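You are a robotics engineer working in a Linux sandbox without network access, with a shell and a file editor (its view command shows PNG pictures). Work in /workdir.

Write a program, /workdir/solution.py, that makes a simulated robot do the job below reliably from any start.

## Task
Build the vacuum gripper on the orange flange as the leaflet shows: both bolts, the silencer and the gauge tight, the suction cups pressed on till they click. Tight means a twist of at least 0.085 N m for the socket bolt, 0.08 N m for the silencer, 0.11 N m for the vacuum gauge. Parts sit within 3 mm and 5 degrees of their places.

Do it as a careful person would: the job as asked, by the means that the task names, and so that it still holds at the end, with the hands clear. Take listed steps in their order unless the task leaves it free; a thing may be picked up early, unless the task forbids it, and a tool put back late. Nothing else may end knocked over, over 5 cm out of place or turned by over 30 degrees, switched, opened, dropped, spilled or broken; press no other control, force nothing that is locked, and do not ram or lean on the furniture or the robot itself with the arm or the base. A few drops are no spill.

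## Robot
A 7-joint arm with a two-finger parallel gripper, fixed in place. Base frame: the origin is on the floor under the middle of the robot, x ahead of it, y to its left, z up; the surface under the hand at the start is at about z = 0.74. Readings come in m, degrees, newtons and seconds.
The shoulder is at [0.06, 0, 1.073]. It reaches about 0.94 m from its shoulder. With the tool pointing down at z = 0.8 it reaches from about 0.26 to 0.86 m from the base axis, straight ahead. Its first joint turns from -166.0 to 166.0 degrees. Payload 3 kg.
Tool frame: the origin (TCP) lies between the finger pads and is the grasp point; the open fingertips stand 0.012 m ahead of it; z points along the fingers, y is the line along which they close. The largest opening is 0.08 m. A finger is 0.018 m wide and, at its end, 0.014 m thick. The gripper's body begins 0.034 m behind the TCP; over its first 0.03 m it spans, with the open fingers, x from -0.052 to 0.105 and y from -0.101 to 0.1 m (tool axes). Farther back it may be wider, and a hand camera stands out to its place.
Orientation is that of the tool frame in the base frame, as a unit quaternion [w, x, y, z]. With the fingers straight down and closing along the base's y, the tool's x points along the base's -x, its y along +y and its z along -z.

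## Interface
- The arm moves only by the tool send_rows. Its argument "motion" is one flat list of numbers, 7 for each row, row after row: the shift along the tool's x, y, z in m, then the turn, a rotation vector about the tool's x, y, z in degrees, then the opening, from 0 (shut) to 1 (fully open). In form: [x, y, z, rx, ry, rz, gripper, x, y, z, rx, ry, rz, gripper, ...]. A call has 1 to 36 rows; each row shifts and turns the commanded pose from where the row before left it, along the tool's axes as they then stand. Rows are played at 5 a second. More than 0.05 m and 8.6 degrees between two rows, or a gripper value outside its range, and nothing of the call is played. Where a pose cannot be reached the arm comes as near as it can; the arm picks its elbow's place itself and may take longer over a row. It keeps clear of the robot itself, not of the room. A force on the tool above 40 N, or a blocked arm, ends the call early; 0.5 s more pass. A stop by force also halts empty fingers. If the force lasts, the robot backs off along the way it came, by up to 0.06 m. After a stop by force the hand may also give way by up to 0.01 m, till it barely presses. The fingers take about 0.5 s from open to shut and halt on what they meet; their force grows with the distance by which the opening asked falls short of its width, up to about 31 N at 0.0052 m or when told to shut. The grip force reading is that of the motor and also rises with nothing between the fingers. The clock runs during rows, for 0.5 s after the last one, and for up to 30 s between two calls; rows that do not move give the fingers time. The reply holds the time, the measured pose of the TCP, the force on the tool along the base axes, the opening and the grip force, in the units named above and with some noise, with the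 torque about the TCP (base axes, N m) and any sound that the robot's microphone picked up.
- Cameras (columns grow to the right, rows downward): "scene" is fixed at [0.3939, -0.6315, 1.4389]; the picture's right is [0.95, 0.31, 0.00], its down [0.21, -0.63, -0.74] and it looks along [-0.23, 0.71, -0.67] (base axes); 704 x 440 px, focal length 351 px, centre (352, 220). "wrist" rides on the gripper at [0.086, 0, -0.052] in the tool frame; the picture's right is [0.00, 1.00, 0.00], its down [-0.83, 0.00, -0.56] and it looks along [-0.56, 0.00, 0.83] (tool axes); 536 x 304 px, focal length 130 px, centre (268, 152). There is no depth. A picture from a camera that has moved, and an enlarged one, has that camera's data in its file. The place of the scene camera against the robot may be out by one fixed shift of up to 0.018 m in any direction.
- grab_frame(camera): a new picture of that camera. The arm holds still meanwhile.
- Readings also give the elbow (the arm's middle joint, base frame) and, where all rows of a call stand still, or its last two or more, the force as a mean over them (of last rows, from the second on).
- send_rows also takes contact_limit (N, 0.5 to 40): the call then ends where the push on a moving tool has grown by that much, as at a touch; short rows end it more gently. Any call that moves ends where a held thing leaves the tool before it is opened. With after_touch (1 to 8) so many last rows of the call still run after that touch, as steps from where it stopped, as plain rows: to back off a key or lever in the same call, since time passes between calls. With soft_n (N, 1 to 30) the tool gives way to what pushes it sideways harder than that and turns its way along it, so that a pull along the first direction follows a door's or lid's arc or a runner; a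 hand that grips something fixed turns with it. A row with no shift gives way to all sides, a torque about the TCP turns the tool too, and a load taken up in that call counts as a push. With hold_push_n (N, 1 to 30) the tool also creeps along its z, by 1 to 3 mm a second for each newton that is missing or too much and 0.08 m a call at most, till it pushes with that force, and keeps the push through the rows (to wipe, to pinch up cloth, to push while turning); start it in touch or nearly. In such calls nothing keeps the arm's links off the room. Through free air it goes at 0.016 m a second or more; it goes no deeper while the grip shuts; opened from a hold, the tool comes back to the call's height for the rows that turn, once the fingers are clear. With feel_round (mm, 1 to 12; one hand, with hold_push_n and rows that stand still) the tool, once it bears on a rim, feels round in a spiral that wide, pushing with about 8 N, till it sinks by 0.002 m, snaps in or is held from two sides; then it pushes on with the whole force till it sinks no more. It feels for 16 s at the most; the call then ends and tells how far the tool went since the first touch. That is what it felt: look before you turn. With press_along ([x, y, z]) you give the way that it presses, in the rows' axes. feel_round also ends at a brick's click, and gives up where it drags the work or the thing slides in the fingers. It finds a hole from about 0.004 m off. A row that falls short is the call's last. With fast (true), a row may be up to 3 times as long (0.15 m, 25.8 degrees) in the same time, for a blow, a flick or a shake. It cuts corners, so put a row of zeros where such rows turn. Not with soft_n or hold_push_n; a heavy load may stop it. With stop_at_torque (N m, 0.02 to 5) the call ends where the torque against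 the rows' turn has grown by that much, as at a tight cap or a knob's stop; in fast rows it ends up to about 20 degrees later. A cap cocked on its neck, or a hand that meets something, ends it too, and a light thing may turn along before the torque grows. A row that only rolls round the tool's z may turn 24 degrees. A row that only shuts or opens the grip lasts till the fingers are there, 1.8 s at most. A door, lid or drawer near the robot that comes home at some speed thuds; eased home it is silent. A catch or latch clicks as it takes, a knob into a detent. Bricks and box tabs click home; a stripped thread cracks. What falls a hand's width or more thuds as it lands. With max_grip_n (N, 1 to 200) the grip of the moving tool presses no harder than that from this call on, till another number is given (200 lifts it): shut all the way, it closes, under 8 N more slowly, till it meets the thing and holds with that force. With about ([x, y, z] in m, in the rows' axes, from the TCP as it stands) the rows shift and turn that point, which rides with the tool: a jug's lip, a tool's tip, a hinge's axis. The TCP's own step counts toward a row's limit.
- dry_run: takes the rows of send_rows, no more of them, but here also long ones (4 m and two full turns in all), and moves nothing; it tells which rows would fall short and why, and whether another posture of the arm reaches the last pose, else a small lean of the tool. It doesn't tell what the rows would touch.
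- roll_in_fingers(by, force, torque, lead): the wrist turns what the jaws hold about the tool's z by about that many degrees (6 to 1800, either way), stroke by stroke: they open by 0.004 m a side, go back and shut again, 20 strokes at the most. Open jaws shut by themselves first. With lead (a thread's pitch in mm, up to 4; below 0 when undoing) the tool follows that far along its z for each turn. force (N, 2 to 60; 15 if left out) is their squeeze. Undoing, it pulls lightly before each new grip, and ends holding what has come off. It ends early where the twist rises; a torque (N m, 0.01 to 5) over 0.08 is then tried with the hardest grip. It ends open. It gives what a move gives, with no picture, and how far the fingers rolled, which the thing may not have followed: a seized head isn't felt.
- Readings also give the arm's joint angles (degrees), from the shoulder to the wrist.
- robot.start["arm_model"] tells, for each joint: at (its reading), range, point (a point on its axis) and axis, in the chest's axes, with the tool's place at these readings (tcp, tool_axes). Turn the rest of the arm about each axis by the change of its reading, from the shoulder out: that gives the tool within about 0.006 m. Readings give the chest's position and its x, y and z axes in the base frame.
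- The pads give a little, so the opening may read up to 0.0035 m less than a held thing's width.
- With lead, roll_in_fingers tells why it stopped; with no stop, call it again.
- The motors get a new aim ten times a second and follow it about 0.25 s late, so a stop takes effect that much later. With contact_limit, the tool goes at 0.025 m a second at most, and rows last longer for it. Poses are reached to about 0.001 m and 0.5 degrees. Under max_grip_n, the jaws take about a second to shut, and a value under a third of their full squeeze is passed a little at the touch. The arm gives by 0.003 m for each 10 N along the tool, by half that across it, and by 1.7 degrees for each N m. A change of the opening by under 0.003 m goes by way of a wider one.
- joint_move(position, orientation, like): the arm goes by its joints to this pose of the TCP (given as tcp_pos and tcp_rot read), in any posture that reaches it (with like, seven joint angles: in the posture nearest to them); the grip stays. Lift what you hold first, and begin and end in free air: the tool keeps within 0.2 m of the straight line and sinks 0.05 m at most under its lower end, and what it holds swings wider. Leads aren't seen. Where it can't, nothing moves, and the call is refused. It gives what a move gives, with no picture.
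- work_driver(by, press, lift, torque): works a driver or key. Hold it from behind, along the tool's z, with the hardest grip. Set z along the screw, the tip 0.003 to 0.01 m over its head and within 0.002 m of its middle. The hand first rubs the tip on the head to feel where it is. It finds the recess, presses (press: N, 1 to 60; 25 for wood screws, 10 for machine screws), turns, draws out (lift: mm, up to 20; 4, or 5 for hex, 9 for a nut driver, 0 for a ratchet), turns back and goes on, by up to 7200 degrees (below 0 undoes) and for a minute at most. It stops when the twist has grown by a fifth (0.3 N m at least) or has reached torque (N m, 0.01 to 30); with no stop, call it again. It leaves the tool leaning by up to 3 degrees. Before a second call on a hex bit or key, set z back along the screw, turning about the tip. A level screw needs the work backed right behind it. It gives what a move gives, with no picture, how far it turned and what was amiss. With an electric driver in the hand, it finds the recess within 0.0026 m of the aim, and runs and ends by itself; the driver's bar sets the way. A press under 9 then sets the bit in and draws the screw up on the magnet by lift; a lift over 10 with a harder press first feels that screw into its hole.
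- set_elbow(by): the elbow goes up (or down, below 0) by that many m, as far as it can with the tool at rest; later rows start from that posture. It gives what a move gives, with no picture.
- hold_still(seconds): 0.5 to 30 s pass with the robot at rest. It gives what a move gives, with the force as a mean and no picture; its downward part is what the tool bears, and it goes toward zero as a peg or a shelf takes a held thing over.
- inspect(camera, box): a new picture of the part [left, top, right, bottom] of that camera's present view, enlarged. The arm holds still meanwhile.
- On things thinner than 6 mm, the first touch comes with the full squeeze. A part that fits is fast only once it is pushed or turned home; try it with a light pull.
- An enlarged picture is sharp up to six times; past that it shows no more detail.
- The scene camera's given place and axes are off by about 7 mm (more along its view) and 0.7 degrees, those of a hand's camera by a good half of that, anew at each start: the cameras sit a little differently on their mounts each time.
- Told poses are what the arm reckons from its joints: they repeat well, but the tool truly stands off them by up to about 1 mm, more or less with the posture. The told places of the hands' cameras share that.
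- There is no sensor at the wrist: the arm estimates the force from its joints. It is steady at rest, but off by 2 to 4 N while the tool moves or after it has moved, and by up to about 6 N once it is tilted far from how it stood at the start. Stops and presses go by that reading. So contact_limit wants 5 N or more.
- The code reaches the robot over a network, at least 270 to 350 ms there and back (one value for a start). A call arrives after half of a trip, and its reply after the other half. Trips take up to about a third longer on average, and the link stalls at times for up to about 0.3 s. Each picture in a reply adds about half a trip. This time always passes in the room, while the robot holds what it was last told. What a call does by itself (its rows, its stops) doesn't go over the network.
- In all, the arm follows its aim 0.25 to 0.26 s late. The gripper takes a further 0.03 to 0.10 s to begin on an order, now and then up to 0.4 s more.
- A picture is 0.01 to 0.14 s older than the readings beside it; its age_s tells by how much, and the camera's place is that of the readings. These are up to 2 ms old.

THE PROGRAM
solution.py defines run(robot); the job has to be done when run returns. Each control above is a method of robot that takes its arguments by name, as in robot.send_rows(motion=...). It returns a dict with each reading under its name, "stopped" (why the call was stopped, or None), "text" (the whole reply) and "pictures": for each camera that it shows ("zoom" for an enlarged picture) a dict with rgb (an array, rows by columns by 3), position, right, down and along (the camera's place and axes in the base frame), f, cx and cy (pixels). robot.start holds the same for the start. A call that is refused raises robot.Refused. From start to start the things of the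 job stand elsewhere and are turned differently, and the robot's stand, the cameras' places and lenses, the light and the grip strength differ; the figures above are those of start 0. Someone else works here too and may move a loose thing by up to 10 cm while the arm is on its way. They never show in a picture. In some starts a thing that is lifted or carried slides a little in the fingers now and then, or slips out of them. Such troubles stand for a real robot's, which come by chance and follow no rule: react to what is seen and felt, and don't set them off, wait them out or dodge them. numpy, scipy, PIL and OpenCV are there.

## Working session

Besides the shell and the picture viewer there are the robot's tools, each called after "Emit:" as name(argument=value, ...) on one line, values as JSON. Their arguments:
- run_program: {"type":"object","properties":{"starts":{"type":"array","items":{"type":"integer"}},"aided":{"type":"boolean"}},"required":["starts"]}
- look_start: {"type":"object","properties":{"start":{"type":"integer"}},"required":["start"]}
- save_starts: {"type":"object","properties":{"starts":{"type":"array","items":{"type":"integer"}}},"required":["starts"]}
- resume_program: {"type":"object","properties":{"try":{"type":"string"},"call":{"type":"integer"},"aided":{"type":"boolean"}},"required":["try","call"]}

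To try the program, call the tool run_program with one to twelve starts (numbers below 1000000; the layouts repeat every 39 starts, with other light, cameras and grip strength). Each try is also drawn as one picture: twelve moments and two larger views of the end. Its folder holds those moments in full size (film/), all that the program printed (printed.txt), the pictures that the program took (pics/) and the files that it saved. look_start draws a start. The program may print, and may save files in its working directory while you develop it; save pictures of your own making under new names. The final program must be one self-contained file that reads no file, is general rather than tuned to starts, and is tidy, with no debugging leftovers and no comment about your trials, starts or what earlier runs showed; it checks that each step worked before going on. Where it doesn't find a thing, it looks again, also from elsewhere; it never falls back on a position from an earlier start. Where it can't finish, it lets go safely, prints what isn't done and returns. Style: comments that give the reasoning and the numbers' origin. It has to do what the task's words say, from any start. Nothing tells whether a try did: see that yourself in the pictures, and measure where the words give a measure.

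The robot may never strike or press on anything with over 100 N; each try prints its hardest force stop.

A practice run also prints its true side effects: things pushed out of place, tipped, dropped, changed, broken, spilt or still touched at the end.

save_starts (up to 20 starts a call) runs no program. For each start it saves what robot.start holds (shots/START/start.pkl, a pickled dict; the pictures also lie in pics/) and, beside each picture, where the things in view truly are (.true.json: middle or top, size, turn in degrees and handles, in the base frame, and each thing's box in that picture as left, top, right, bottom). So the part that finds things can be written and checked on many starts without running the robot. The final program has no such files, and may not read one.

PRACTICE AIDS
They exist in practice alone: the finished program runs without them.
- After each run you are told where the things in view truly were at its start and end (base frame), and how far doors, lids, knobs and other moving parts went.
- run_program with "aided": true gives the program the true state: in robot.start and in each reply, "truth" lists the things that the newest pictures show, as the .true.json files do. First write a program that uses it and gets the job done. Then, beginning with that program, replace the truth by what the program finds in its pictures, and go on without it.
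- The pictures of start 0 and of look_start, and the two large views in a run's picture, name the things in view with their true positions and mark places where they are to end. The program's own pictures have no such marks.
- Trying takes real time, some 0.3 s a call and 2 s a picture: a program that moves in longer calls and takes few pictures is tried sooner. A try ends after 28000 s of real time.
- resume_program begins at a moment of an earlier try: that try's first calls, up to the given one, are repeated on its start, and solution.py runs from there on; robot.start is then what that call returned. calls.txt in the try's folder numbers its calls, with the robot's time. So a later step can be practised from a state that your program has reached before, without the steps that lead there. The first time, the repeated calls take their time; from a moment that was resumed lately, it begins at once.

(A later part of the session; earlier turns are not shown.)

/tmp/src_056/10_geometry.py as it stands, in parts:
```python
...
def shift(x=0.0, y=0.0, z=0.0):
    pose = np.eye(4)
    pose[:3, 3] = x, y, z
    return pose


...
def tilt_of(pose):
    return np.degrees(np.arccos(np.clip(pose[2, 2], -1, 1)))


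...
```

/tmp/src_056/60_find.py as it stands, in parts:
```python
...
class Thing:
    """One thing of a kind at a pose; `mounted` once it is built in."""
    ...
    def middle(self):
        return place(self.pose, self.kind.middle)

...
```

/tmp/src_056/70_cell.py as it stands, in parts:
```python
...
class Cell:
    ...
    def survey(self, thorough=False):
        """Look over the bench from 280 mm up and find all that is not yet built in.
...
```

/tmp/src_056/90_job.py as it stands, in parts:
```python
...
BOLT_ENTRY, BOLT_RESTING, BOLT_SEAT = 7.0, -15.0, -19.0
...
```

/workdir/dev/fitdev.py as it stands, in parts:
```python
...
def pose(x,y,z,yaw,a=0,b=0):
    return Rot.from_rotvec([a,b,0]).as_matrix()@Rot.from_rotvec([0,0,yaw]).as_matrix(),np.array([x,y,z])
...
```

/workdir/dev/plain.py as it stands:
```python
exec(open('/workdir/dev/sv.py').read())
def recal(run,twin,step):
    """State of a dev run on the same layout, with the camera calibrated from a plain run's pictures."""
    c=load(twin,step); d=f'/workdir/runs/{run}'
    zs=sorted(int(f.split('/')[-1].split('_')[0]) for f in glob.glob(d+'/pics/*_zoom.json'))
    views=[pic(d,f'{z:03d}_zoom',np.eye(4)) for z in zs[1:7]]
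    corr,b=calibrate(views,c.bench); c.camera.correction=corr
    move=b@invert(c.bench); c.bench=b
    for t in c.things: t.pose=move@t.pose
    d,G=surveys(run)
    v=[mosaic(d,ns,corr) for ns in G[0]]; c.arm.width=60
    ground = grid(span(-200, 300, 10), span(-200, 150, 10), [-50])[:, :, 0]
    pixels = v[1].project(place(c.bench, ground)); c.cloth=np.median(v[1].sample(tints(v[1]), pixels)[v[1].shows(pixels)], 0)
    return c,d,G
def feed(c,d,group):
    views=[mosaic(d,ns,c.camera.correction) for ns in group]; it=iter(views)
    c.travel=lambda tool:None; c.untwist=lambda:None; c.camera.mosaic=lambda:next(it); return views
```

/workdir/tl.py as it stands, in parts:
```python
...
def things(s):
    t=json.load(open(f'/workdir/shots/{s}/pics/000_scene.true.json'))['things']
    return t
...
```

View /tmp/a.png

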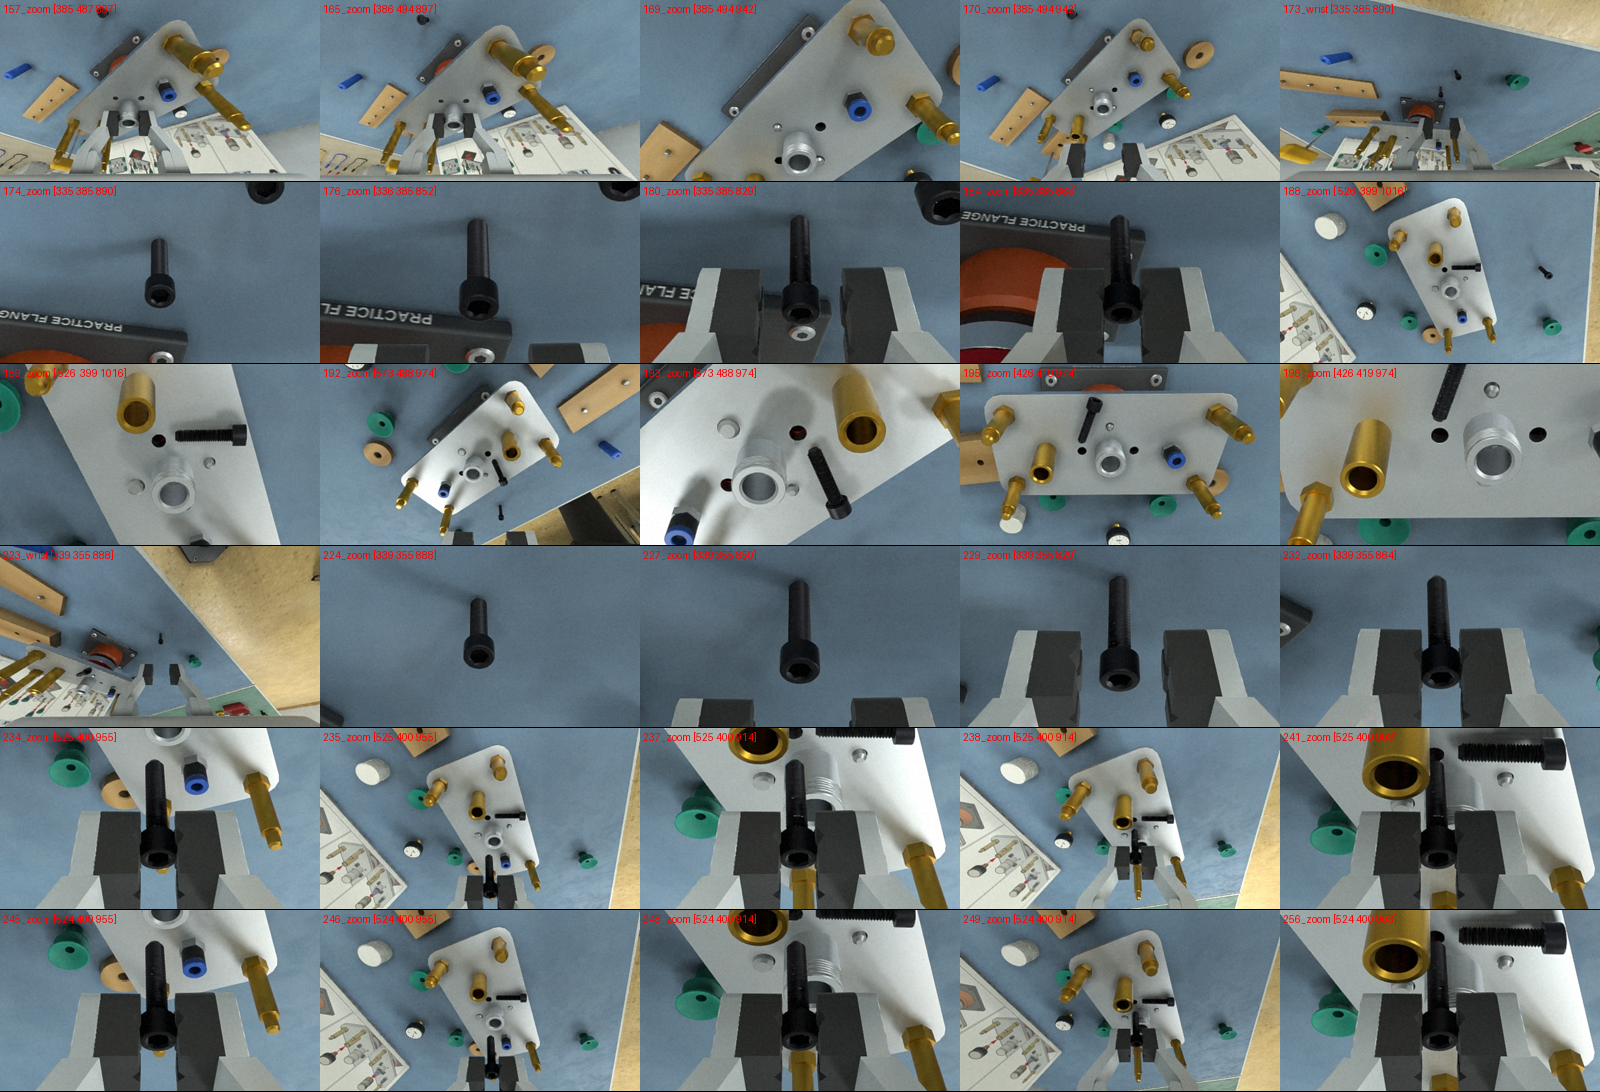

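```bash
cd /workdir; cat src/60_find.py
```

```text
# ---------------------------------------------------------------- finding the things

SEEN, CLOTH, RED, GREEN, BLUE, YELLOW, BRASS, WOOD, WHITE, GREY, DARK, BLACK = (1 << bit for bit in range(12))
ANY_PAINT = (1 << 12) - 1


def spot_flange(view):
    """How well, and about where, a picture shows something orange with blue bench all round it."""
    ground = grid(span(-400, 1000, 4), span(-1000, 1000, 4), [BENCH + 22])[:, :, 0]
    pixels = view.project(ground)
    _, red, blue = np.moveaxis(view.sample(tints(view), pixels), -1, 0)
    orange = view.shows(pixels) & (red > 0.5) & (red < 1.3) & (blue < -0.15)
    bench = view.shows(pixels) & (blue - red > 0.08) & (blue > -0.02)
    radius = np.linalg.norm(grid(span(-120, 120, 4), span(-120, 120, 4)), axis=-1)

    def share(mask, within):
        return cv2.filter2D(mask.astype(np.float32), -1, (within / within.sum()).astype(np.float32))

    score = np.minimum(share(orange, radius < 42), 0.15) * share(bench, (radius > 70) & (radius < 115)) ** 3
    score = ndimage.gaussian_filter(score, 3)
    return score.max(), ground[np.unravel_index(score.argmax(), score.shape)]


def tints(view):
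    """Logarithms of brightness, of red against green and of blue against green."""
    red, green, blue = np.moveaxis(np.log(view.smooth + 8), -1, 0)
    return np.dstack([green, red - green, blue - green])


def sort_paints(view, cloth):
    """Mark each pixel with its paints. They are told against the bench's blue, which cancels the light.

    The bounds lie about midway between the values that the paints take in pictures.
    """
    tint = tints(view)
    bare = np.abs(tint[..., 1:] - cloth[1:]).max(-1) < 0.08
    light, red, blue = np.moveaxis(tint - (np.median(tint[bare], 0) if bare.mean() > 0.02 else cloth), -1, 0)
    neutral = (np.abs(red - 0.15) < 0.1) & (np.abs(blue + 0.13) < 0.12)
    dull = (np.abs(red) < 0.35) & (np.abs(blue) < 0.25)
    warm = (red > 0.22) & (red < 0.6)
    view.paints = (SEEN + CLOTH * ((np.abs(red + 0.02) < 0.09) & (np.abs(blue - 0.03) < 0.1) & (light > -0.75))
                   + RED * (red > 0.9) + GREEN * ((red < -0.4) & (blue < 0.0)) + BLUE * ((red < -0.15) & (blue > 0.28))
                   + YELLOW * (warm & (blue < -1.0)) + BRASS * (warm & (blue < -0.55))
                   + WOOD * (warm & (blue < -0.28) & (blue > -0.75))
                   + WHITE * (neutral & (light > 0.15)) + GREY * (neutral & (light > -0.7))
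                   + DARK * (dull & (light < -0.35)) + BLACK * (dull & (light < -0.7))).astype(np.uint16)


def paints_at(view, points):
    """The paints that a picture shows at these points; 0 where it tells nothing."""
    pixels = view.project(points)
    shown = view.shows(pixels, 0)
    column, row = np.moveaxis(np.rint(pixels * shown[..., None]).astype(int), -1, 0)
    return view.paints[row, column] * shown


def wipe(view, shape, pose, paints=ANY_PAINT):
    """Take the pixels that a known thing explains out of the search for others."""
    cover = np.zeros(view.paints.shape, np.uint8)
    for piece in shape.pieces(6.0):
        points = place(pose, piece)
        points = points[(points - view.pose[:3, 3]) @ view.pose[:3, 2] > 5]
        if len(points):
            cv2.fillConvexPoly(cover, cv2.convexHull(np.rint(view.project(points)).astype(np.int32)), 1)
    cover = cv2.dilate(cover, np.ones((5, 5), np.uint8)) > 0
    view.paints[cover & (view.paints & paints > 0)] = 0


class Kind:
    """A kind of thing.

    patches: (paint, points) that tell it in pictures; the first is the one that is looked for.
    paints:  all that it shows.
    tilts:   the angles of its axis from upright at which it can rest on the bench.
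    spin:    after how many degrees about its axis it looks the same again; 0 if it is round.
    marks:   points on rings or ribs near its bottom, where its outline does not tell the ends apart.
    """

    def __init__(self, name, shape, patches, paints, tilts=(0,), spin=0, marks=None):
        self.name, self.shape, self.patches, self.paints = name, shape, patches, paints
        self.spin, self.marks = spin, marks
        self.skin = shape.skin(4.0 if shape.length < 100 else 10.0)
        self.middle = np.array([0, 0, shape.length / 2])
        self.rests = []
        for tilt in tilts:
            rest = turn(x=-tilt) @ shift(*-self.middle)
            self.rests.append(raised(rest, -place(rest, self.skin)[:, 2].min()))

    def likeness(self, poses, views):
        """For each pose, how far the pictures show the patches in their paints (0 to 1)."""
        poses, product = np.array(poses), 1.0
        for paint, points in self.patches:
            world = points @ poses[:, :3, :3].transpose(0, 2, 1) + poses[:, None, :3, 3]
            seen = np.concatenate([paints_at(view, world) for view in views], 1)
            # A patch that is hidden in nearly all pictures counts as half missing.
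            doubt = 0.2 * len(points)
            product = product * ((seen & paint > 0).sum(1) + doubt / 2) / ((seen > 0).sum(1) + doubt)
        return product ** (1 / len(self.patches))


class Thing:
    """One thing of a kind at a pose; `mounted` once it is built in."""

    def __init__(self, kind, pose, mounted=False):
        self.kind, self.pose, self.mounted = kind, pose, mounted
        self.perched = False  # loose, but caught on the way to its seat

    @property
    def middle(self):
        return place(self.pose, self.kind.middle)

    @property
    def skin(self):
        return place(self.pose, self.kind.skin)

    @property
    def body(self):
        return self.kind.shape, self.pose


def lies(pose):
    """Whether a part is on its side, not on its foot or its head."""
    return 20 < tilt_of(pose) < 160


def hoops(*levels, step=6.0):
    """Points on (radius, z) circles round a part's axis."""
    return np.concatenate([hoop(radius, z, step=step) for radius, z in levels])


METAL = WHITE | GREY | BLACK
flange_kind = Kind("flange", FLANGE, [], METAL | WOOD | BRASS)
leaflet_kind = Kind("leaflet", LEAFLET,
                    [(GREY, dots(span(-208, 208, 26), [0], (5, 12, 60))),
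                     (CLOTH, np.r_[dots(span(-208, 208, 26), [-6], [-4]), dots((-223, 223), [0], span(4, 40, 6))])],
                    ANY_PAINT, tilts=[34], spin=360)
key_kind = Kind("hex key", KEY, [(YELLOW, dots(span(-25, 25, 7), (-6, 6), (81, 93)))],
                YELLOW | BRASS | METAL, tilts=(0, 90), spin=180)
block_kind = Kind("drilled block", BLOCK, [(WOOD, dots(span(-64, 64, 16), (-20, -10, 10, 20), (3, 21)))],
                  WOOD | BRASS | BLACK, spin=180)
board_kind = Kind("peg board", BOARD, [(WOOD, dots(span(-91, 91, 13), (-18, -8, 8, 18), [8]))], WOOD | METAL, spin=180)
stand_kind = Kind("gauge stand", STAND, [(WOOD, hoops((9, 10), (17, 10))), (CLOTH, hoops((30, 5)))],
                  WOOD | BRASS | BLACK)
plate_kind = Kind("gripper plate", PLATE,
                  [(GREY, dots(span(-78, 78, 13), (-37, -14, 14, 37), [7])), (BRASS, hoop(5, 20, *PORT_PLACE, 3)),
                   (BRASS, np.concatenate([dots([x], [y], span(12, 42, 6)) for x, y in STEM_PLACES]))],
                  METAL | BRASS | WOOD | BLUE, spin=360)
disc_kind = Kind("adapter disc", DISC, [(RED, hoops((12.5, 14), (26, 14), (26, 2)))], RED | BLACK)
cup_kind = Kind("suction cup", CUP, [(GREEN, hoops((5, 2), (5, 7), (11, 15.6), (8, 22), (13.5, 25)))],
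                GREEN | BLACK, tilts=(0, 180, 79, 67))
# A dial that stands on edge is in shade and looks grey; where it faces away, the brass stub shows instead.
gauge_kind = Kind("vacuum gauge", GAUGE,
                  [(METAL | DARK, hoops((5, 27), (10, 27), (13, 17), (13, 22))), (DARK, hoops((14.2, 18), (14.2, 25))),
                   (GREY | BRASS, hoops((6, 27), (10.5, 27), (3, 2), (3, 6), (3, 10)))],
                  METAL | BRASS | WOOD, tilts=(0, 180, 90, 55))
# From afar the silencer's ends look alike, so it is taken to be upright until its ribs are seen.
silencer_kind = Kind("silencer", SILENCER, [(GREY, hoops((5, 27), (11, 26), (11.5, 14), (11.5, 2)))],
                     METAL, tilts=(0, 90), marks=hoops(*[(13.05, z) for z in span(5, 9.5, 1)], step=0.5))
cartridge_kind = Kind("ejector cartridge", CARTRIDGE, [(BLUE, hoops(*[(4, z) for z in span(2, 34, 5)]))],
                      BLUE | BLACK, tilts=(0, 180, 90),
                      marks=hoops(*[(6, ring + z) for ring in (5, 15) for z in span(-1, 1, 0.25)], step=1))
bolt_kind = Kind("socket bolt", BOLT, [(BLACK, hoops(*[(1.2, z) for z in span(2, 24, 4)], (3.2, 27), (3.2, 31)))],
                 BLACK, tilts=(0, 180, 86))

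# Large things come first, since they explain pixels that look like the small ones.
INVENTORY = ((block_kind, 1), (board_kind, 1), (plate_kind, 1), (disc_kind, 1), (stand_kind, 1), (cup_kind, 4),
             (gauge_kind, 1), (silencer_kind, 1), (cartridge_kind, 1), (bolt_kind, 2))


def floor_at(points, things):
    """The height of what would bear a part at these places: the bench, or a flat thing on it."""
    floor = np.full(points.shape[:-1], BENCH)
    for thing in things:
        local = place(invert(thing.pose), points)[..., :2]
        for low, high in thing.kind.shape.slabs if thing.kind not in (key_kind, leaflet_kind) else ():
            over = ((local > low[:2]) & (local < high[:2])).all(-1)
            floor[over] = np.maximum(floor[over], thing.pose[2, 3] + high[2])
    return floor


def sweep(kind, rest, spot, views, reach, spin=360):
    """The likest pose of a thing that rests near `spot`, and its likeness."""
    size = np.ptp(place(rest, kind.skin)[:, :2], axis=0).max() / 2
    turning = kind.spin or 0 < tilt_of(rest) < 179
    swing = spin / 2 if turning else 0
    while True:
        step = reach / 4
        twist = np.degrees(step / size)
        offsets = dots(span(-reach, reach, step), span(-reach, reach, step), [0])
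        poses = np.array([spot @ turn(z=angle) for angle in (span(-swing, swing, twist) if swing else [0])])
        poses = np.repeat(poses[None], len(offsets), 0)
        poses[..., :3, 3] += offsets[:, None]
        poses = poses.reshape(-1, 4, 4)
        scores = kind.likeness(poses @ rest, views)
        # Of poses that score alike, the middle one is the best guess.
        best = poses[scores >= scores.max() - 0.005]
        spot = best[np.linalg.norm(best[:, :3, 3] - best[:, :3, 3].mean(0), axis=1).argmin()]
        if step < 1.2:
            return spot @ rest, scores.max()
        reach, swing = 1.4 * step, 1.4 * twist * bool(swing)


def settle(kind, pose, views, things, reaches=(2.5, 1.5, 1.0, 0.7)):
    """Fit a resting thing by its edges: it may shift and turn on the bench, but hardly rise."""
    level = invert(pose) @ shift(*place(pose, kind.middle))
    turning = kind.spin or 1 < tilt_of(pose) < 179
    near = [thing.body for thing in things if np.linalg.norm(thing.middle - pose[:3, 3]) < 200]
    return Fit(kind.shape, pose, views, (4, 4, 1.5, 0, 0, 5 * bool(turning)), near, reaches, level)


class Search:
    """Finds things on the bench in a set of painted views, round those that are known."""

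    STEP = 3.0  # of the map of the bench; half the width of a bolt

    def __init__(self, views, bench, known):
        self.views, self.things = views, []
        # The bench is 1.3 m wide and 0.7 m deep, with the flange near its middle.
        self.ground = place(bench, grid(span(-600, 700, self.STEP), span(-400, 450, self.STEP), [-50])[:, :, 0])
        cloth = sum(paints_at(view, self.ground) & CLOTH > 0 for view in views) > 0
        patches, _ = ndimage.label(ndimage.binary_opening(cloth, iterations=3))
        largest = np.argwhere(patches == np.bincount(patches.ravel())[1:].argmax() + 1)
        area = cv2.fillConvexPoly(np.zeros(cloth.shape, np.uint8), cv2.convexHull(largest[:, ::-1].astype(np.int32)), 1)
        self.area = ndimage.binary_erosion(area, iterations=3)
        self.yellow = self.thickest_yellow()
        for thing in known:
            self.add(thing)

    def thickest_yellow(self):
        """Points that fill the thickest thing that is yellow from all sides, which is the key's handle."""
        space = self.ground[::2, ::2, None] + UP * span(3, 183, 6)[:, None]
        seen = np.array([paints_at(view, space) for view in self.views])
        yellow = ((seen & YELLOW > 0).sum(0) > 0.7 * (seen > 0).sum(0) + 0.4) & self.area[::2, ::2, None]
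        thickness = ndimage.gaussian_filter(yellow.astype(float), 1.3)
        core = space[np.unravel_index(thickness.argmax(), yellow.shape)]
        return space[yellow & (thickness > 0.55 * thickness.max()) & (np.linalg.norm(space - core, axis=-1) < 45)]

    def add(self, thing):
        """Count a thing as found, and take its pixels out of the search."""
        self.things.append(thing)
        for view in self.views:
            wipe(view, *thing.body, thing.kind.paints)

    def spots(self, kind):
        """Places where the views agree on the kind's paint, those with the most votes first."""
        paint, points = kind.patches[0]
        floor = self.ground.copy()
        floor[..., 2] = floor_at(floor, self.things)
        votes = 0
        for rest in kind.rests:
            seen = np.array([paints_at(view, floor + UP * place(rest, points)[:, 2].mean()) for view in self.views])
            votes = np.maximum(votes, ((seen & paint > 0).sum(0) / ((seen > 0).sum(0) + 0.5)) ** 2)
        size = np.linalg.norm(points[:, :2], axis=1).mean() / self.STEP
        votes = ndimage.gaussian_filter(votes * self.area, max(0.7, 0.7 * size))
        peaks = (votes == ndimage.maximum_filter(votes, int(size) + 5)) & (votes > 0.15 * votes.max())
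        return floor[peaks][np.argsort(-votes[peaks])]

    def guesses(self, kind, spot):
        """(merit, thing) for the ways in which it may rest at a spot.

        A true find has a merit of 0.65 to 1.25, a look-alike mostly under 0.55.
        """
        for rest in kind.rests:
            pose, likeness = sweep(kind, rest, shift(*spot), self.views, 40 if kind.spin else 12)
            if likeness > 0.45:
                if kind is block_kind:
                    pose = search(kind.shape, pose, self.views, 10)
                fit = settle(kind, pose, self.views, self.things)
                # Where two ways of standing look alike, upright is the likelier.
                merit = likeness * (0.3 + fit.support) * (1.0 if tilt_of(rest) < 1 else 0.9)
                # From so far off, the height of what it rests on is known better than the pictures tell it.
                yield merit, Thing(kind, raised(fit.pose, pose[2, 3] - fit.pose[2, 3]))

    def find(self, kind, count, persist):
        """Add up to `count` things of a kind. Returns how many were found.

        The best few spots are tried. Shade and the bench's rim may outvote a small dark part,
        so to `persist` is to go on down the list for as long as too few finds are convincing.
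        """
        guesses, convincing, found = [], 0, 0
        for number, spot in enumerate(self.spots(kind)[:60]):
            if number >= count + 3 and (convincing >= count or not persist):
                break
            here = list(self.guesses(kind, spot))
            guesses += here
            convincing += any(merit > 0.65 for merit, _ in here)
        for merit, thing in sorted(guesses, key=lambda guess: -guess[0]):
            if found < count and merit > 0.55 and kind.likeness([thing.pose], self.views)[0] > 0.45 and all(
                    np.linalg.norm(thing.middle - other.middle) > 10 for other in self.things):
                self.add(thing)
                found += 1
        return found

    def find_key(self, block, held):
        """Settle which end of the block is the key's, and add the key unless it is held. False if it is missing."""
        ways = block.pose, block.pose @ turn(z=180)
        poses = [pose for way in ways for pose in spun(way @ KEY_SEAT, 90, 2)]
        scores = key_kind.likeness(poses, self.views)
        if scores.max() > 0.4 and not held:
            block.pose = ways[2 * scores.argmax() // len(poses)]
            # The hole's play lets it lean by up to 6 degrees.
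            pose = hunt(KEY, poses[scores.argmax()], self.views, (0.5, 0.5, 0, 4, 4, 15), others=[block.body])
            self.add(Thing(key_kind, pose))
            return True
        block.pose = max(ways, key=lambda way: settle(block_kind, way, self.views, [], (0.7, 0.7)).support)
        return held or self.find_fallen_key()

    def find_fallen_key(self):
        """A fallen key may lie on anything, so its handle is fitted first and its shaft sought all round that."""
        if len(self.yellow) < 20:
            return False
        middle, views = self.yellow.mean(0), self.views
        near = [thing.body for thing in self.things if np.linalg.norm(thing.middle - middle) < 200]
        along = np.linalg.svd(self.yellow - middle)[2][0]
        handle = shift(*middle) @ turn(z=azimuth(along)) @ turn(y=-np.degrees(np.arcsin(along[2])))
        handle = hunt(HANDLE, handle, views, (4, 3, 3, 30, 10, 10), others=near)

        def evidence(pose):
            # A hidden shaft must not pass for a seen one, so edge points are counted up; bare ground scores 0.15.
            outlines = [Outline(SHAFT, pose, view, near + [(HANDLE, handle)]) for view in views]
            return sum((outline.scores([pose], 0.8)[0] - 0.15) * len(outline.points) for outline in outlines)

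        poses = [handle @ turn(x=angle) @ turn(y=skew) @ shift(z=-HANDLE_LEVEL)
                 for angle in range(0, 360, 3) for skew in (-2, 0, 2)]
        pose = max((pose for pose in poses if pose[2, 3] > BENCH - 6), key=evidence)
        pose = hunt(KEY, pose, views, (1, 1, 1, 2, 2, 3), shift(z=HANDLE_LEVEL), near)
        fit = Fit(KEY, pose, views, (1, 1, 1, 1, 1, 1), near)
        if fit.support > 0.5:
            self.add(Thing(key_kind, fit.pose))
        return fit.support > 0.5
```

```bash
cd /workdir; cat src/40_shapes.py; cat dev/sv.py; cat dev/off.py; cat dev/ed.py
```

```text
# ---------------------------------------------------------------- shapes of the things

class Shape:
    """A thing as turned bodies and slabs, with the edges that show in pictures.

    turned: (x, y, [(radius, z), ...]) with z rising; their outlines are edges too.
    slabs:  (low corner, high corner); with a `rounding`, their outlines are edges too.
    rings:  (x, y, z, radius) circles, and lines: (from, to), that show as edges.
    """

    def __init__(self, turned=(), slabs=(), rings=(), lines=(), outlined=True, rounding=0.0):
        self.cones = [(x, y, *a, *b) for x, y, profile in turned for a, b in zip(profile, profile[1:]) if b[1] > a[1]]
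        self.slabs = [np.array(slab, float) for slab in slabs]
        self.rings, self.lines, self.outlined, self.rounding = list(rings), list(lines), outlined, rounding
        self.length = max([cone[5] for cone in self.cones] + [high[2] for _, high in self.slabs])

    def edges(self, eye):
        """Points on the edges, and the edges' directions there, as seen from `eye`."""
        points, along = [], []
        for x, y, z, radius in self.rings:
            angle = np.linspace(0, 2 * np.pi, int(np.clip(5 * radius, 20, 72)), endpoint=False)
            cos, sin = np.cos(angle), np.sin(angle)
            points.append(np.c_[x + radius * cos, y + radius * sin, z + 0 * cos])
            along.append(np.c_[-sin, cos, 0 * cos])
        lines = list(self.lines)
        for x, y, r0, z0, r1, z1 in self.cones if self.outlined else ():
            # A line of sight grazes a cone where the cone's radius at eye level is its tangent's foot.
            grazing = (r0 + (r1 - r0) * (eye[2] - z0) / (z1 - z0)) / max(np.hypot(eye[0] - x, eye[1] - y), 1e-6)
            if z1 - z0 > 2.5 and abs(grazing) < 1:
                for angle in np.arctan2(eye[1] - y, eye[0] - x) + np.arccos(grazing) * np.array([1, -1]):
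                    cos, sin = np.cos(angle), np.sin(angle)
                    lines.append(((x + r0 * cos, y + r0 * sin, z0), (x + r1 * cos, y + r1 * sin, z1)))
        for slab in self.slabs if self.rounding else ():
            # Each rounded edge is a rod along an edge of the slab's core.
            corners = dots(*(slab + [[self.rounding], [-self.rounding]]).T)
            for start, end in itertools.combinations(corners, 2):
                if (start != end).sum() == 1:
                    out = np.cross(end - start, eye - start)
                    out *= self.rounding / np.linalg.norm(out)
                    lines += [(start + out, end + out), (start - out, end - out)]
        for start, end in np.array(lines, float):
            length = np.linalg.norm(end - start)
            count = int(np.clip(length / 1.5, 2, 30))
            points.append(start + np.outer((np.arange(count) + 0.5) / count, end - start))
            along.append(np.tile((end - start) / length, (count, 1)))
        return np.concatenate(points), np.concatenate(along)

    def contains(self, points, grown=-0.15):
        """Which points lie inside; it is taken a little smaller, so that it does not hide its own edges."""
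        inside = np.zeros(points.shape[:-1], bool)
        height = points[..., 2]
        for x, y, r0, z0, r1, z1 in self.cones:
            level = (height > z0 - grown) & (height < z1 + grown)
            near = points[level]
            radius = np.interp(near[:, 2], (z0, z1), (r0, r1)) + grown
            inside[level] |= (near[:, 0] - x) ** 2 + (near[:, 1] - y) ** 2 < radius ** 2
        for low, high in self.slabs:
            beyond = np.maximum(low - points, points - high) + self.rounding
            if self.rounding:
                inside |= np.linalg.norm(np.maximum(beyond, 0), axis=-1) < self.rounding + grown
            else:
                inside |= (beyond < grown).all(-1)
        return inside

    def pieces(self, step):
        """For each of its convex pieces, points all over the surface."""
        for x, y, r0, z0, r1, z1 in self.cones:
            levels = [(np.interp(z, (z0, z1), (r0, r1)), z) for z in span(z0, z1, step)]
            levels += [(r, z) for edge, z in ((r0, z0), (r1, z1)) for r in span(0, edge, step)[:-1]]
            yield np.concatenate([hoop(radius, z, x, y, step) for radius, z in levels])
        for low, high in self.slabs:
            block = grid(*(span(a, b, step) for a, b in zip(low, high))).reshape(-1, 3)
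            yield block[((block == low) | (block == high)).any(1)]

    def skin(self, step=4.0):
        """Points all over the surface, for reckoning clearances."""
        return np.concatenate(list(self.pieces(step)))


def hoop(radius, z, x=0.0, y=0.0, step=6.0):
    """Points round a level circle."""
    angle = np.linspace(0, 2 * np.pi, max(int(2 * np.pi * radius / step), 6 if radius else 1), endpoint=False)
    return np.c_[x + radius * np.cos(angle), y + radius * np.sin(angle), z + 0 * angle]


def dots(xs, ys, zs):
    """The points of a lattice."""
    return grid(xs, ys, zs).reshape(-1, 3).astype(float)


def rod(radius, low, high, x=0.0, y=0.0):
    return x, y, [(radius, low), (radius, high)]


def border(half_x, half_y, z, corner):
    """The four straight edges of a rectangle with rounded corners."""
    return [edge for side in (1, -1) for edge in (
        ((corner - half_x, side * half_y, z), (half_x - corner, side * half_y, z)),
        ((side * half_x, corner - half_y, z), (side * half_x, half_y - corner, z)))]


# All sizes were measured in close-up pictures. Bolts and dowels lie on a circle of 19 mm;
# the thick dowel is on the +y side, and so disc and plate go on in one way only.
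BOLT_PLACES = ((19.0, 0.0), (-19.0, 0.0))
STEM_PLACES = tuple(itertools.product((70.0, -70.0), (28.0, -28.0)))
PORT_PLACE = (45.0, 0.0)
FLANGE_TOP = BENCH + 50.0

# The flange's frame lies in its top face.
FLANGE = Shape(
    turned=[rod(32, -42, -19), rod(29, -19, 0), rod(8, 0, 4), rod(4, 0, 24, y=19), rod(2.5, 0, 24, y=-19)],
    slabs=[((-55, -45, -50), (55, 45, -42))],
    rings=[(0, 0, 0, 28.9)] + [(x, y, 0, 3.1) for x, y in BOLT_PLACES]
    + [(x, y, -40.7, 4.9) for x in (45, -45) for y in (35, -35)],
    outlined=False)
FLANGE_FACE = Shape(turned=[rod(32, -42, -19), rod(29, -19, 0)],
                    rings=[(0, 0, 0, 29), (0, 0, -19, 32), (0, 0, -42, 32)])
DOWELS = Shape(turned=[rod(4, 0, 23, y=19), rod(2.5, 0, 23, y=-19)], rings=[(0, 19, 23, 4), (0, -19, 23, 2.5)])

DISC = Shape(
    turned=[rod(28.4, 0, 14)],
    rings=[(0, 0, 14, 28.4), (0, 0, 0, 28.4), (0, 0, 14, 8.5), (0, 19, 14, 4.4), (0, -19, 14, 2.9)]
    + [(x, y, 14, 3.45) for x, y in BOLT_PLACES])
PLATE = Shape(
    turned=[rod(10, 7, 26.5), rod(7.45, 7, 37.6, *PORT_PLACE), rod(6, 7, 22, x=-45)]
    + [(x, y, [(5, 7), (5, 39.6), (3.3, 39.6), (3.3, 46.5)]) for x, y in STEM_PLACES],
    slabs=[((-84, -41, 0), (84, 41, 7))],
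    rings=[(0, 19, 7, 4.3), (0, -19, 7, 2.75), (0, 0, 26.1, 6.2), (*PORT_PLACE, 37.1, 4.6), (*PORT_PLACE, 37.6, 7.45)]
    + [(x, y, 7, 3.35) for x, y in BOLT_PLACES] + [(x, y, 46.2, 3.3) for x, y in STEM_PLACES],
    lines=border(84, 41, 7, 12))
BOLT = Shape(turned=[(0, 0, [(1.8, 0), (3, 1.8), (3, 26.2), (4.85, 26.2), (4.85, 31.9)])],
             rings=[(0, 0, 31.9, 4.85), (0, 0, 26.2, 4.85), (0, 0, 1.8, 3)])
CARTRIDGE = Shape(turned=[(0, 0, [(5, 0), (5.9, 1), (6, 34.7), (4.5, 36.2)])],
                  rings=[(0, 0, 36.2, 2.2), (0, 0, 34.7, 6), (0, 0, 1, 5.9)])
SILENCER = Shape(turned=[(0, 0, [(13.3, 0), (13, 25.6), (11.8, 27)])],
                 rings=[(0, 0, 27, 11.8), (0, 0, 25.6, 13), (0, 0, 0.5, 13.3)])
GAUGE = Shape(turned=[(0, 0, [(4.4, 0), (4.4, 6), (5.8, 6), (5.8, 14.4),
                              (13.8, 14.4), (14.8, 16.4), (14.8, 25.2), (13.8, 27.3)])],
              rings=[(0, 0, 27.3, 12.5), (0, 0, 24.9, 14.8), (0, 0, 14.4, 13.8), (0, 0, 6, 5.8), (0, 0, 0.4, 4.4)])
CUP = Shape(turned=[(0, 0, [(7.2, 0), (7.5, 1.2), (7.5, 10.8), (13, 14), (13, 15.5), (8.5, 19.8), (15, 25), (15, 26)])],
            rings=[(0, 0, 26, 15), (0, 0, 25, 15), (0, 0, 14, 13), (0, 0, 0.3, 7.2)])

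KEY = Shape(turned=[rod(2.8, 0, 78)], slabs=[((-28, -9, 78), (28, 9, 96))], rings=[(0, 0, 0.3, 2.7)], rounding=4.5)
SHAFT = Shape(turned=[rod(2.8, 0, 78)], rings=KEY.rings)
HANDLE, HANDLE_LEVEL = Shape(slabs=[((-28, -9, -9), (28, 9, 9))], rounding=4.5), 87
KEY_SEAT = shift(50, 0, 5) @ turn(z=90)  # the key stands in the drilled block with its handle across it
BLOCK = Shape(slabs=[((-68, -24, 0), (68, 24, 22))], lines=border(68, 24, 22, 3),
              rings=[(x, 0, 22, radius) for x, radius in ((50, 3.3), (12, 6.3), (-20, 3.2), (-50, 3.2))])
BOARD = Shape(turned=[rod(3, 8, 15, x) for x in (-69, -23, 23, 69)], slabs=[((-95, -22, 0), (95, 22, 8))],
              lines=border(95, 22, 8, 3), outlined=False)
STAND = Shape(turned=[rod(19, 0, 10)], rings=[(0, 0, 10, 19), (0, 0, 10, 4.4)])
LEAFLET = Shape(slabs=[((-215, 0, 0), (215, 3, 318))])  # its frame leans back with it


def finger_slabs(opening):
    """The fingers in the tool's frame: a 14 mm tip, and a shank that bends outward by 12 mm."""
    slabs = []
    for side in (1, -1):
        for half_x, inner, outer, z0, z1 in ((9, 0, 14, -7, 12), (10, 3, 20, -15, -7), (10.5, 8, 26, -34, -15)):
            y0, y1 = sorted((side * (opening / 2 + inner), side * (opening / 2 + outer)))
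            slabs.append(((-half_x, y0, z0), (half_x, y1, z1)))
    return slabs


# The rest of the hand, from side views: body, the box on its back, camera, the camera's stalk, wrist.
HAND_SLABS = [((-21, -101, -60), (21, 101, -34)), ((-28, -103, -135), (28, 103, -60)),
              ((-54, -19, -85), (-28, 19, -47)), ((74, -19, -88), (102, 19, -51)), ((74, -19, -90), (112, 19, -62)),
              ((28, -8, -104), (74, 8, -68)), ((-45, -45, -200), (45, 45, -112))]


def hand_shape(opening):
    return Shape(slabs=finger_slabs(opening) + HAND_SLABS[:1])


exec(open('/workdir/dev/shp.py').read())
def surveys(run):
    """All surveys of a run as lists of mosaic pictures."""
    d=f'/workdir/runs/{run}'
    zs=sorted(int(f.split('/')[-1].split('_')[0]) for f in glob.glob(d+'/pics/*_zoom.json'))
    cs=[int(l.split()[0]) for l in open(d+'/calls.txt') if 'inspect' in l]
    groups=[];i=0;last=-99
    while i<len(cs)-3:
        if cs[i+3]==cs[i]+3 and len({round(json.load(open(f'{d}/pics/{z:03d}_zoom.json'))['f']) for z in zs[i:i+4]})==1:
            if cs[i]-last>7: groups.append([])
            groups[-1].append(zs[i:i+4]); last=cs[i]+3; i+=4
        else: i+=1
    return d,groups
def mosaic(d,ns,corr):
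    j=json.load(open(f'{d}/pics/{ns[0]:03d}_zoom.json')); p={k:np.array(v) if isinstance(v,list) else v for k,v in j.items()}
    T=[np.array(Image.open(f'{d}/pics/{n:03d}_zoom.png').convert('RGB')) for n in ns]
    p['rgb']=np.vstack([np.hstack(T[:2]),np.hstack(T[2:])]); return View(p,corr)
def replay(run,step,k,n=None):
    c=load(run,step); d,G=surveys(run); views=[mosaic(d,ns,c.camera.correction) for ns in G[k][:n]]
    it=iter(views); c.arm.width=60
    c.travel=lambda tool:None; c.untwist=lambda:None
    def nxt():
        return next(it)
    c.camera.mosaic=nxt
    return c,views
import pickle,glob,sys,time
sys.path[:0]=['/workdir/dev','/workdir']
from mont import mont
exec(''.join(open(f).read() for f in sorted(glob.glob('/workdir/src/*.py')))+open('/workdir/dev/dbg.py').read())
np.set_printoptions(suppress=True,linewidth=200,precision=2)
def mk(d,corr=None):
    v=View.__new__(View); v.__dict__.update(d); v.smooth=cv2.GaussianBlur(v.rgb.astype(np.float32),(0,0),.7)
    if corr is not None: v.pose=v.told@corr
    return v
KINDS={k.name:k for k in list(globals().values()) if isinstance(k,Kind)}
def load(run,step):
    d=(glob.glob(f'/workdir/runs/{run}')+glob.glob(f'/workdir/runs/{run}*'))[0]; S=pickle.load(open(f'{d}/state{step:02d}.pkl','rb'))
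    class R: start={**pickle.load(open('/workdir/shots/0/start.pkl','rb')),**S['model']}
    c=Job(R); c.camera.mount=S.get('mount',shift(86.4,0,-52)@turn(y=-34.17)@turn(z=90)); c.camera.correction=S['corr']; c.arm.aim=c.arm.pose=S['aim']; c.arm.opening=c.arm.width=S['opening']; c.__dict__.update(S['d'])
    for n,p,m,e in S['things']:
        t=Thing(KINDS[n],p,m); t.__dict__.update(e); c.things.append(t)
    c.flange=c.things[0]
    old_key(c,S)
    for k in('held','plate'): setattr(c,k,None if S[k] is None else c.things[S[k]])
    if S['grasp']: c.grasp=Grasp(0,0,0); c.grasp.__dict__.update(S['grasp'])
    if S['area'] is not None:
        c.search=Search.__new__(Search); c.search.ground=place(c.flange.pose, grid(span(-600, 700, 3.), span(-400, 450, 3.), [-50])[:, :, 0])
        sh=c.search.ground.shape[:2]; c.search.area=np.unpackbits(S['area'])[:sh[0]*sh[1]].reshape(sh)>0
    return c
def sub(f,a,b,n=1):
    s=open(f).read(); assert s.count(a)>=1,(f,a); open(f,'w').write(s.replace(a,b) if n==0 else s.replace(a,b,n))
def between(f,a,b,new):
    s=open(f).read(); i=s.index(a); j=s.index(b,i) if b else len(s); open(f,'w').write(s[:i]+new+s[j:])
A,C,S,F,D,L,H,J=[f'/workdir/src/{n}.py' for n in('20_arm','30_camera','40_shapes','50_fit','60_find','70_cell','80_hand','90_job')]
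```

```bash
cd /workdir; cat src/50_fit.py; cat dev/e_plain.py; ls runs/057_start169/*.pkl | head -20; cat dev/shp.py | head -30
```

```text
# ---------------------------------------------------------------- fitting shapes to pictures

RAY_STEPS = np.r_[np.arange(1, 10, 1.0), np.arange(10, 110, 2.0)]  # a line of sight is tested this far from its end
HAND_STEPS = np.arange(60, 125, 4.0)  # the hand stands this far from its camera


def in_sight(points, eye, bodies):
    """Which points none of the (shape, pose) bodies hides from `eye`."""
    rays = eye - points
    lengths = np.linalg.norm(rays, axis=1, keepdims=True)
    steps = np.c_[np.minimum(RAY_STEPS, lengths), np.maximum(lengths - HAND_STEPS, 1)]
    path = points[:, None] + (rays / lengths)[:, None] * steps[..., None]
    hidden = np.zeros(len(points), bool)
    for shape, pose in bodies:
        hidden |= shape.contains(place(invert(pose), path)).any(1)
    return ~hidden


class Outline:
    """The edges of a shape that one picture should show, and where it does show them."""

    def __init__(self, shape, pose, view, others=()):
        self.view = view
        eye = view.pose[:3, 3]
        points, along = shape.edges(place(invert(pose), eye))
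        world = place(pose, points)
        keep = in_sight(world, eye, [(shape, pose), *others, *getattr(view, "screens", ())])
        keep &= view.shows(view.project(world))
        self.points, self.along = points[keep], along[keep]
        self.scale = view.focal / np.linalg.norm(pose[:3, 3] - eye)  # pixels per mm

    def drawn(self, pose):
        """Pixels of the edge points and the edges' normals there."""
        pixels = self.view.project(place(pose, self.points))
        tangent = self.view.project(place(pose, self.points + 0.1 * self.along)) - pixels
        tangent /= np.linalg.norm(tangent, axis=1, keepdims=True) + 1e-9
        return pixels, tangent[:, ::-1] * [-1, 1]

    def scores(self, poses, blur):
        """For each pose, how well edges of the right direction lie under the outline (0 to 1)."""
        if not len(self.points):
            return np.zeros(len(poses))
        field, poses = self.view.gradient(round(blur * self.scale, 1)), np.array(poses)
        world = self.points @ poses[:, :3, :3].transpose(0, 2, 1) + poses[:, None, :3, 3]
        pixels = self.view.project(world)
        ahead = self.view.project(world + 0.1 * self.along @ poses[:, :3, :3].transpose(0, 2, 1))
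        tx, ty = np.moveaxis(ahead - pixels, -1, 0)
        seen = self.view.sample(field, pixels)
        across = (seen[..., 0] * (ty * ty - tx * tx) - seen[..., 1] * 2 * tx * ty) / (tx * tx + ty * ty + 1e-12)
        strength = np.sqrt(np.maximum(across, 0)) * self.view.shows(pixels)
        return (strength / (strength + 8)).mean(1)

    def match(self, pose, reach):
        """Look across each edge, up to `reach` mm, for the strongest step in colour."""
        pixels, self.normals = self.drawn(pose)
        if not len(pixels):
            self.found, self.weights = pixels, np.zeros(0)
            return
        reach = max(2.0, reach * self.scale)
        offsets = np.arange(-reach - 1, reach + 1.01, 0.5)
        across = pixels[:, None] + self.normals[:, None] * offsets[:, None]
        sideways = self.normals[:, None, ::-1] * [1, -1]
        profile = sum(self.view.sample(self.view.smooth, across + side * sideways) for side in (-1, 0, 1)) / 3
        slope = np.linalg.norm(profile[:, 2:] - profile[:, :-2], axis=2)
        before, middle, after, offsets = slope[:, :-2], slope[:, 1:-1], slope[:, 2:], offsets[2:-2]
        merit = middle * (middle >= before) * (middle > after) * np.exp(-(offsets / reach) ** 2)
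        best = np.arange(len(pixels)), merit.argmax(1)
        bend = np.minimum(before[best] - 2 * middle[best] + after[best], -1e-6)
        offset = offsets[best[1]] + 0.25 * (before[best] - after[best]) / bend
        self.found = pixels + self.normals * offset[:, None]
        # Steps under 4 grey levels a pixel are grain; from 25 on they count in full.
        self.weights = np.minimum(1, middle[best] / 25) * (middle[best] > 4) * (merit[best] > 0)

    def misses(self, pose, camera=None):
        """How many pixels each edge point lies beside the edge that was matched to it."""
        return ((self.view.project(place(pose, self.points), camera) - self.found) * self.normals).sum(1)

    def borne_out(self, pose):
        """Which edge points have a picture edge within 0.3 mm (or a pixel)."""
        return (self.weights > 0) & (np.abs(self.misses(pose)) < max(1.0, 0.3 * self.scale))


def solve_robustly(misses, weights, spread, start, slack):
    """Gauss-Newton with Cauchy weights; `spread` is how far each value is expected from zero."""
    values, free = start.copy(), np.flatnonzero(spread)
    for _ in range(4):
        now = misses(values)
        effect = np.stack([(misses(values + 0.01 * np.eye(len(values))[i]) - now) / 0.01 for i in free], 1)
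        # Neighbouring edge points err alike, so each counts as if it were 2 pixels uncertain.
        weight = weights / (1 + (now / slack) ** 2) / 2.0 ** 2
        prior = np.diag(1 / spread[free] ** 2)
        values[free] -= np.linalg.solve(effect.T * weight @ effect + prior,
                                        effect.T * weight @ now + prior @ values[free])
    return values


class Fit:
    """A shape's pose fitted to pictures.

    spread:  how far the guess may be out, as shifts along and turns about the axes of the frame `about`.
    reaches: how far, in each round, a picture's edges are sought beside the shape's.
    support: the share of its edges that the pictures bear out. A true pose gets 0.7 to 0.95, one that is
             a few mm out up to 0.55, and bare ground under 0.25; the bounds in this program follow from that.
    """

    def __init__(self, shape, pose, views, spread, others=(), reaches=(1.5, 0.8, 0.5, 0.4), about=np.eye(4)):
        spread, values = np.array(spread, float), np.zeros(6)
        pivot, back = pose @ about, invert(about)
        for round_, reach in enumerate(reaches):
            if round_ in (0, 2):
                self.outlines = [Outline(shape, pose, view, others) for view in views]
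            for outline in self.outlines:
                outline.match(pose, reach)
            values = solve_robustly(
                lambda six: np.concatenate([outline.misses(pivot @ nudge(six) @ back) for outline in self.outlines]),
                np.concatenate([outline.weights for outline in self.outlines]), spread, values, max(0.6, 1.5 * reach))
            pose = pivot @ nudge(values) @ back
        good = [outline.borne_out(pose) for outline in self.outlines]
        self.pose = pose
        self.support = sum(map(np.sum, good)) / max(sum(map(len, good)), 20)
        # A picture in which nearly all of it is hidden speaks neither for nor against.
        self.last_support = (good[-1].sum() + 5) / (len(good[-1]) + 10)


def best_of(shape, poses, views, others=(), blur=0.4):
    """The pose, of many that are alike, under which the pictures show the most of a shape."""
    middle = poses[len(poses) // 2]
    scores = sum(Outline(shape, middle, view, others).scores(poses, blur) for view in views)
    return poses[int(np.argmax(scores))]


def shifted(pose, reach, step):
    """A pose moved about on the bench."""
    return [shift(x, y) @ pose for x in span(-reach, reach, step) for y in span(-reach, reach, step)]


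def spun(pose, reach, step):
    """A pose turned about its own z."""
    return [pose @ turn(z=angle) for angle in span(-reach, reach, step)]


def search(shape, pose, views, reach, others=()):
    """Slide a shape over the bench, coarsely and then finely, to where it shows best."""
    step = max(0.7, reach / 20)
    pose = best_of(shape, shifted(pose, reach, step), views, others, blur=step / 2)
    return best_of(shape, shifted(pose, 1.5 * step, step / 2), views, others, blur=step / 4)


def hunt(shape, pose, views, spread, about=np.eye(4), others=()):
    """Search in six ways at once: a cloud of poses is drawn ever more tightly round its best ones."""
    dice, outlines = np.random.default_rng(0), [Outline(shape, pose, view, others) for view in views]
    pivot, back, best = pose @ about, invert(about), np.zeros((1, 6))
    for width, blur in ((1.0, 1.2), (0.4, 0.8), (0.2, 0.5), (0.1, 0.3)):
        cloud = best[dice.integers(len(best), size=2000)] + dice.normal(size=(2000, 6)) * spread * width
        poses = [pivot @ nudge(six) @ back for six in cloud]
        best = cloud[np.argsort(-sum(outline.scores(poses, blur) for outline in outlines))[:30]]
    return pivot @ nudge(best[0]) @ back


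def pattern(marks, pose, view, others):
    """How much fine pattern a picture shows at these points on a round part's side; NaN if they hardly show."""
    eye = place(invert(pose), view.pose[:3, 3])
    points = place(pose, marks[marks[:, :2] @ eye[:2] > 0.75 * np.hypot(*marks[0, :2]) * np.hypot(*eye[:2])])
    shown = in_sight(points, view.pose[:3, 3], [*others, *view.screens])
    if shown.mean() < 0.4 or np.hypot(*eye[:2]) < 0.3 * np.linalg.norm(eye):
        return np.nan
    light, scale = np.log(view.smooth.sum(2) + 20), view.focal / np.linalg.norm(eye)
    fine = cv2.GaussianBlur(light, (0, 0), 0.12 * scale) - cv2.GaussianBlur(light, (0, 0), 0.5 * scale)
    return np.abs(view.sample(fine, view.project(points[shown])[None])).mean()


def calibrate(views, flange):
    """The hand camera's correction and the flange's pose, from pictures of the flange all round.

    Turning the wrist over a fixed thing shows where the camera sits against the hand's axis.
    Its height cannot be told from the flange's, so the flange is held at its known height.
    """
    outlines = []
    for view in views:
        guesses = [search(FLANGE, raised(flange, by), [view], 24) for by in (-7, 0, 7)]
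        fit = max((Fit(FLANGE, guess, [view], (5, 5, 5, 1, 1, 3), reaches=(2.5, 1.5, 0.8, 0.5)) for guess in guesses),
                  key=lambda fit: fit.support)
        if fit.support > 0.6:
            outlines += fit.outlines
    if len(outlines) < len(views) - 1:
        raise Trouble("the flange does not show well enough to calibrate the hand camera")

    def misses(values):
        """Six values correct the camera, six more the flange."""
        return np.concatenate([outline.misses(flange @ nudge(values[6:]), outline.view.told @ nudge(values[:6]))
                               for outline in outlines])

    values = np.zeros(12)
    weights = np.concatenate([outline.weights for outline in outlines])
    for slack in (30, 3, 0.8):
        values = solve_robustly(misses, weights, np.array([5, 5, 5, 1, 1, 1, 20, 20, 0, 0, 0, 5.0]), values, slack)
    return nudge(values[:6]), flange @ nudge(values[6:])


def experiment(c):
    c.arm.aim=c.arm.pose.copy(); c.arm.opening=c.arm.width
    c.camera.misses={}; c.camera.mount=c.camera.first_mount=invert(c.arm.pose)@View(c.arm.robot.start['pictures']['wrist']).told
    c.survey(); c.work()
runs/057_start169/state00.pkl
runs/057_start169/state01.pkl
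runs/057_start169/state02.pkl
runs/057_start169/state03.pkl
runs/057_start169/state04.pkl
runs/057_start169/state05.pkl
runs/057_start169/state06.pkl
runs/057_start169/state07.pkl
runs/057_start169/state08.pkl
runs/057_start169/state09.pkl
runs/057_start169/state10.pkl
runs/057_start169/state11.pkl
runs/057_start169/state12.pkl
runs/057_start169/state13.pkl
runs/057_start169/state14.pkl
runs/057_start169/state15.pkl
runs/057_start169/state16.pkl
runs/057_start169/state17.pkl
exec(open('/workdir/dev/off.py').read())
import re,json,os
from PIL import Image
def pic(d,n,corr):
    j=json.load(open(f'{d}/pics/{n}.json')); p={k:np.array(v) if isinstance(v,list) else v for k,v in j.items()}
    p['rgb']=np.array(Image.open(f'{d}/pics/{n}.png').convert('RGB')); return View(p,corr)
def picks(name,runs='02[2-9]',tilt='0'):
    out=[]
    for d in sorted(glob.glob(f'/workdir/runs/{runs}*')):
        if not os.path.exists(d+'/state02.pkl'): continue
        corr=pickle.load(open(d+'/state02.pkl','rb'))['corr']; zs=sorted(int(f.split('/')[-1].split('_')[0]) for f in glob.glob(d+'/pics/*_zoom.json'))
        cs=[int(l.split()[0]) for l in open(d+'/calls.txt') if 'inspect' in l]
        for l in open(d+'/log.txt'):
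            m=re.match(rf'> pick {name} t=\d+ call=(\d+) \[(.*)\] tilt {tilt} ',l)
            if m:
                ns=[z for z,c in zip(zs,cs) if c>int(m[1])][:3]; vs=[pic(d,f'{z:03d}_zoom',corr) for z in ns]
                for v in vs: v.tool=v.told@invert(HandCamera.MOUNT); v.screens=[(hand_shape(GRASPS[KINDS[name]].opening),v.tool)]
                out.append((np.array(m[2].split(),float),vs))
    return out
def refine(name,make,p0,fixed=(),n=8,tilt='0'):
    k=KINDS[name]; P=picks(name,tilt=tilt)[:n]; p=dict(p0); poses=[]
    for mid,vs in P:
        poses.append(shift(*mid)@k.rests[0 if tilt=='0' else 1]@shift()); poses[-1][2,3]+=mid[2]-place(poses[-1],k.middle)[2]
    keys=[a for a in p if a not in fixed]
    for it in range(6):
        S=make(**p); rows=[];res=[];ws=[];sup=[];fits=[]
        for i,(mid,vs) in enumerate(P):
            f=Fit(S,poses[i],vs,(2,2,1,0,0,0)); poses[i]=f.pose; sup.append(f.support); fits.append(f)
            for o in f.outlines:
                eye=place(invert(f.pose),o.view.pose[:3,3]); pts=S.edges(eye)[0]
```

```bash
cd /workdir; rm -rf /tmp/src_060; cp -r src /tmp/src_060; cat > /tmp/t1.py <<'E'
exec(open('/workdir/dev/plain.py').read())
c,d,G=recal('060_start208','057_start169',4)
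print([len(g) for g in G],[g[0][0] for g in G])
import copy
base=list(c.things)
for k in (1,2,3,4,5):
    c.things=list(base); c.held=None
    if k>1: c.things.append(Thing(bolt_kind,c.plate.pose@shift(19,0,BOLT_RESTING),True))
    feed(c,d,G[k]); t0=time.time()
    try: c.survey(len(G[k])>4)
    except StopIteration: print('wanted more views')
    print(k,len(G[k]),[(t.kind.name,t.middle.round(),round(tilt_of(t.pose))) for t in c.things if t.kind is bolt_kind and not t.mounted],len(c.things),f'{time.time()-t0:.0f}s')
E
python3 /tmp/t1.py
```

```text
[4, 4, 4, 4, 50, 4, 10] [25, 202, 300, 333, 361, 646, 677]
1 4 [('socket bolt', array([343., 445., 756.]), 0), ('socket bolt', array([612., 452., 744.]), 86)] 17 6s
2 4 [('socket bolt', array([533., 506., 756.]), 0)] 17 5s
wanted more views
3 4 [] 16 5s
4 50 [('socket bolt', array([656., 398., 744.]), 86)] 17 23s
wanted more views
5 4 [] 16 5s
```

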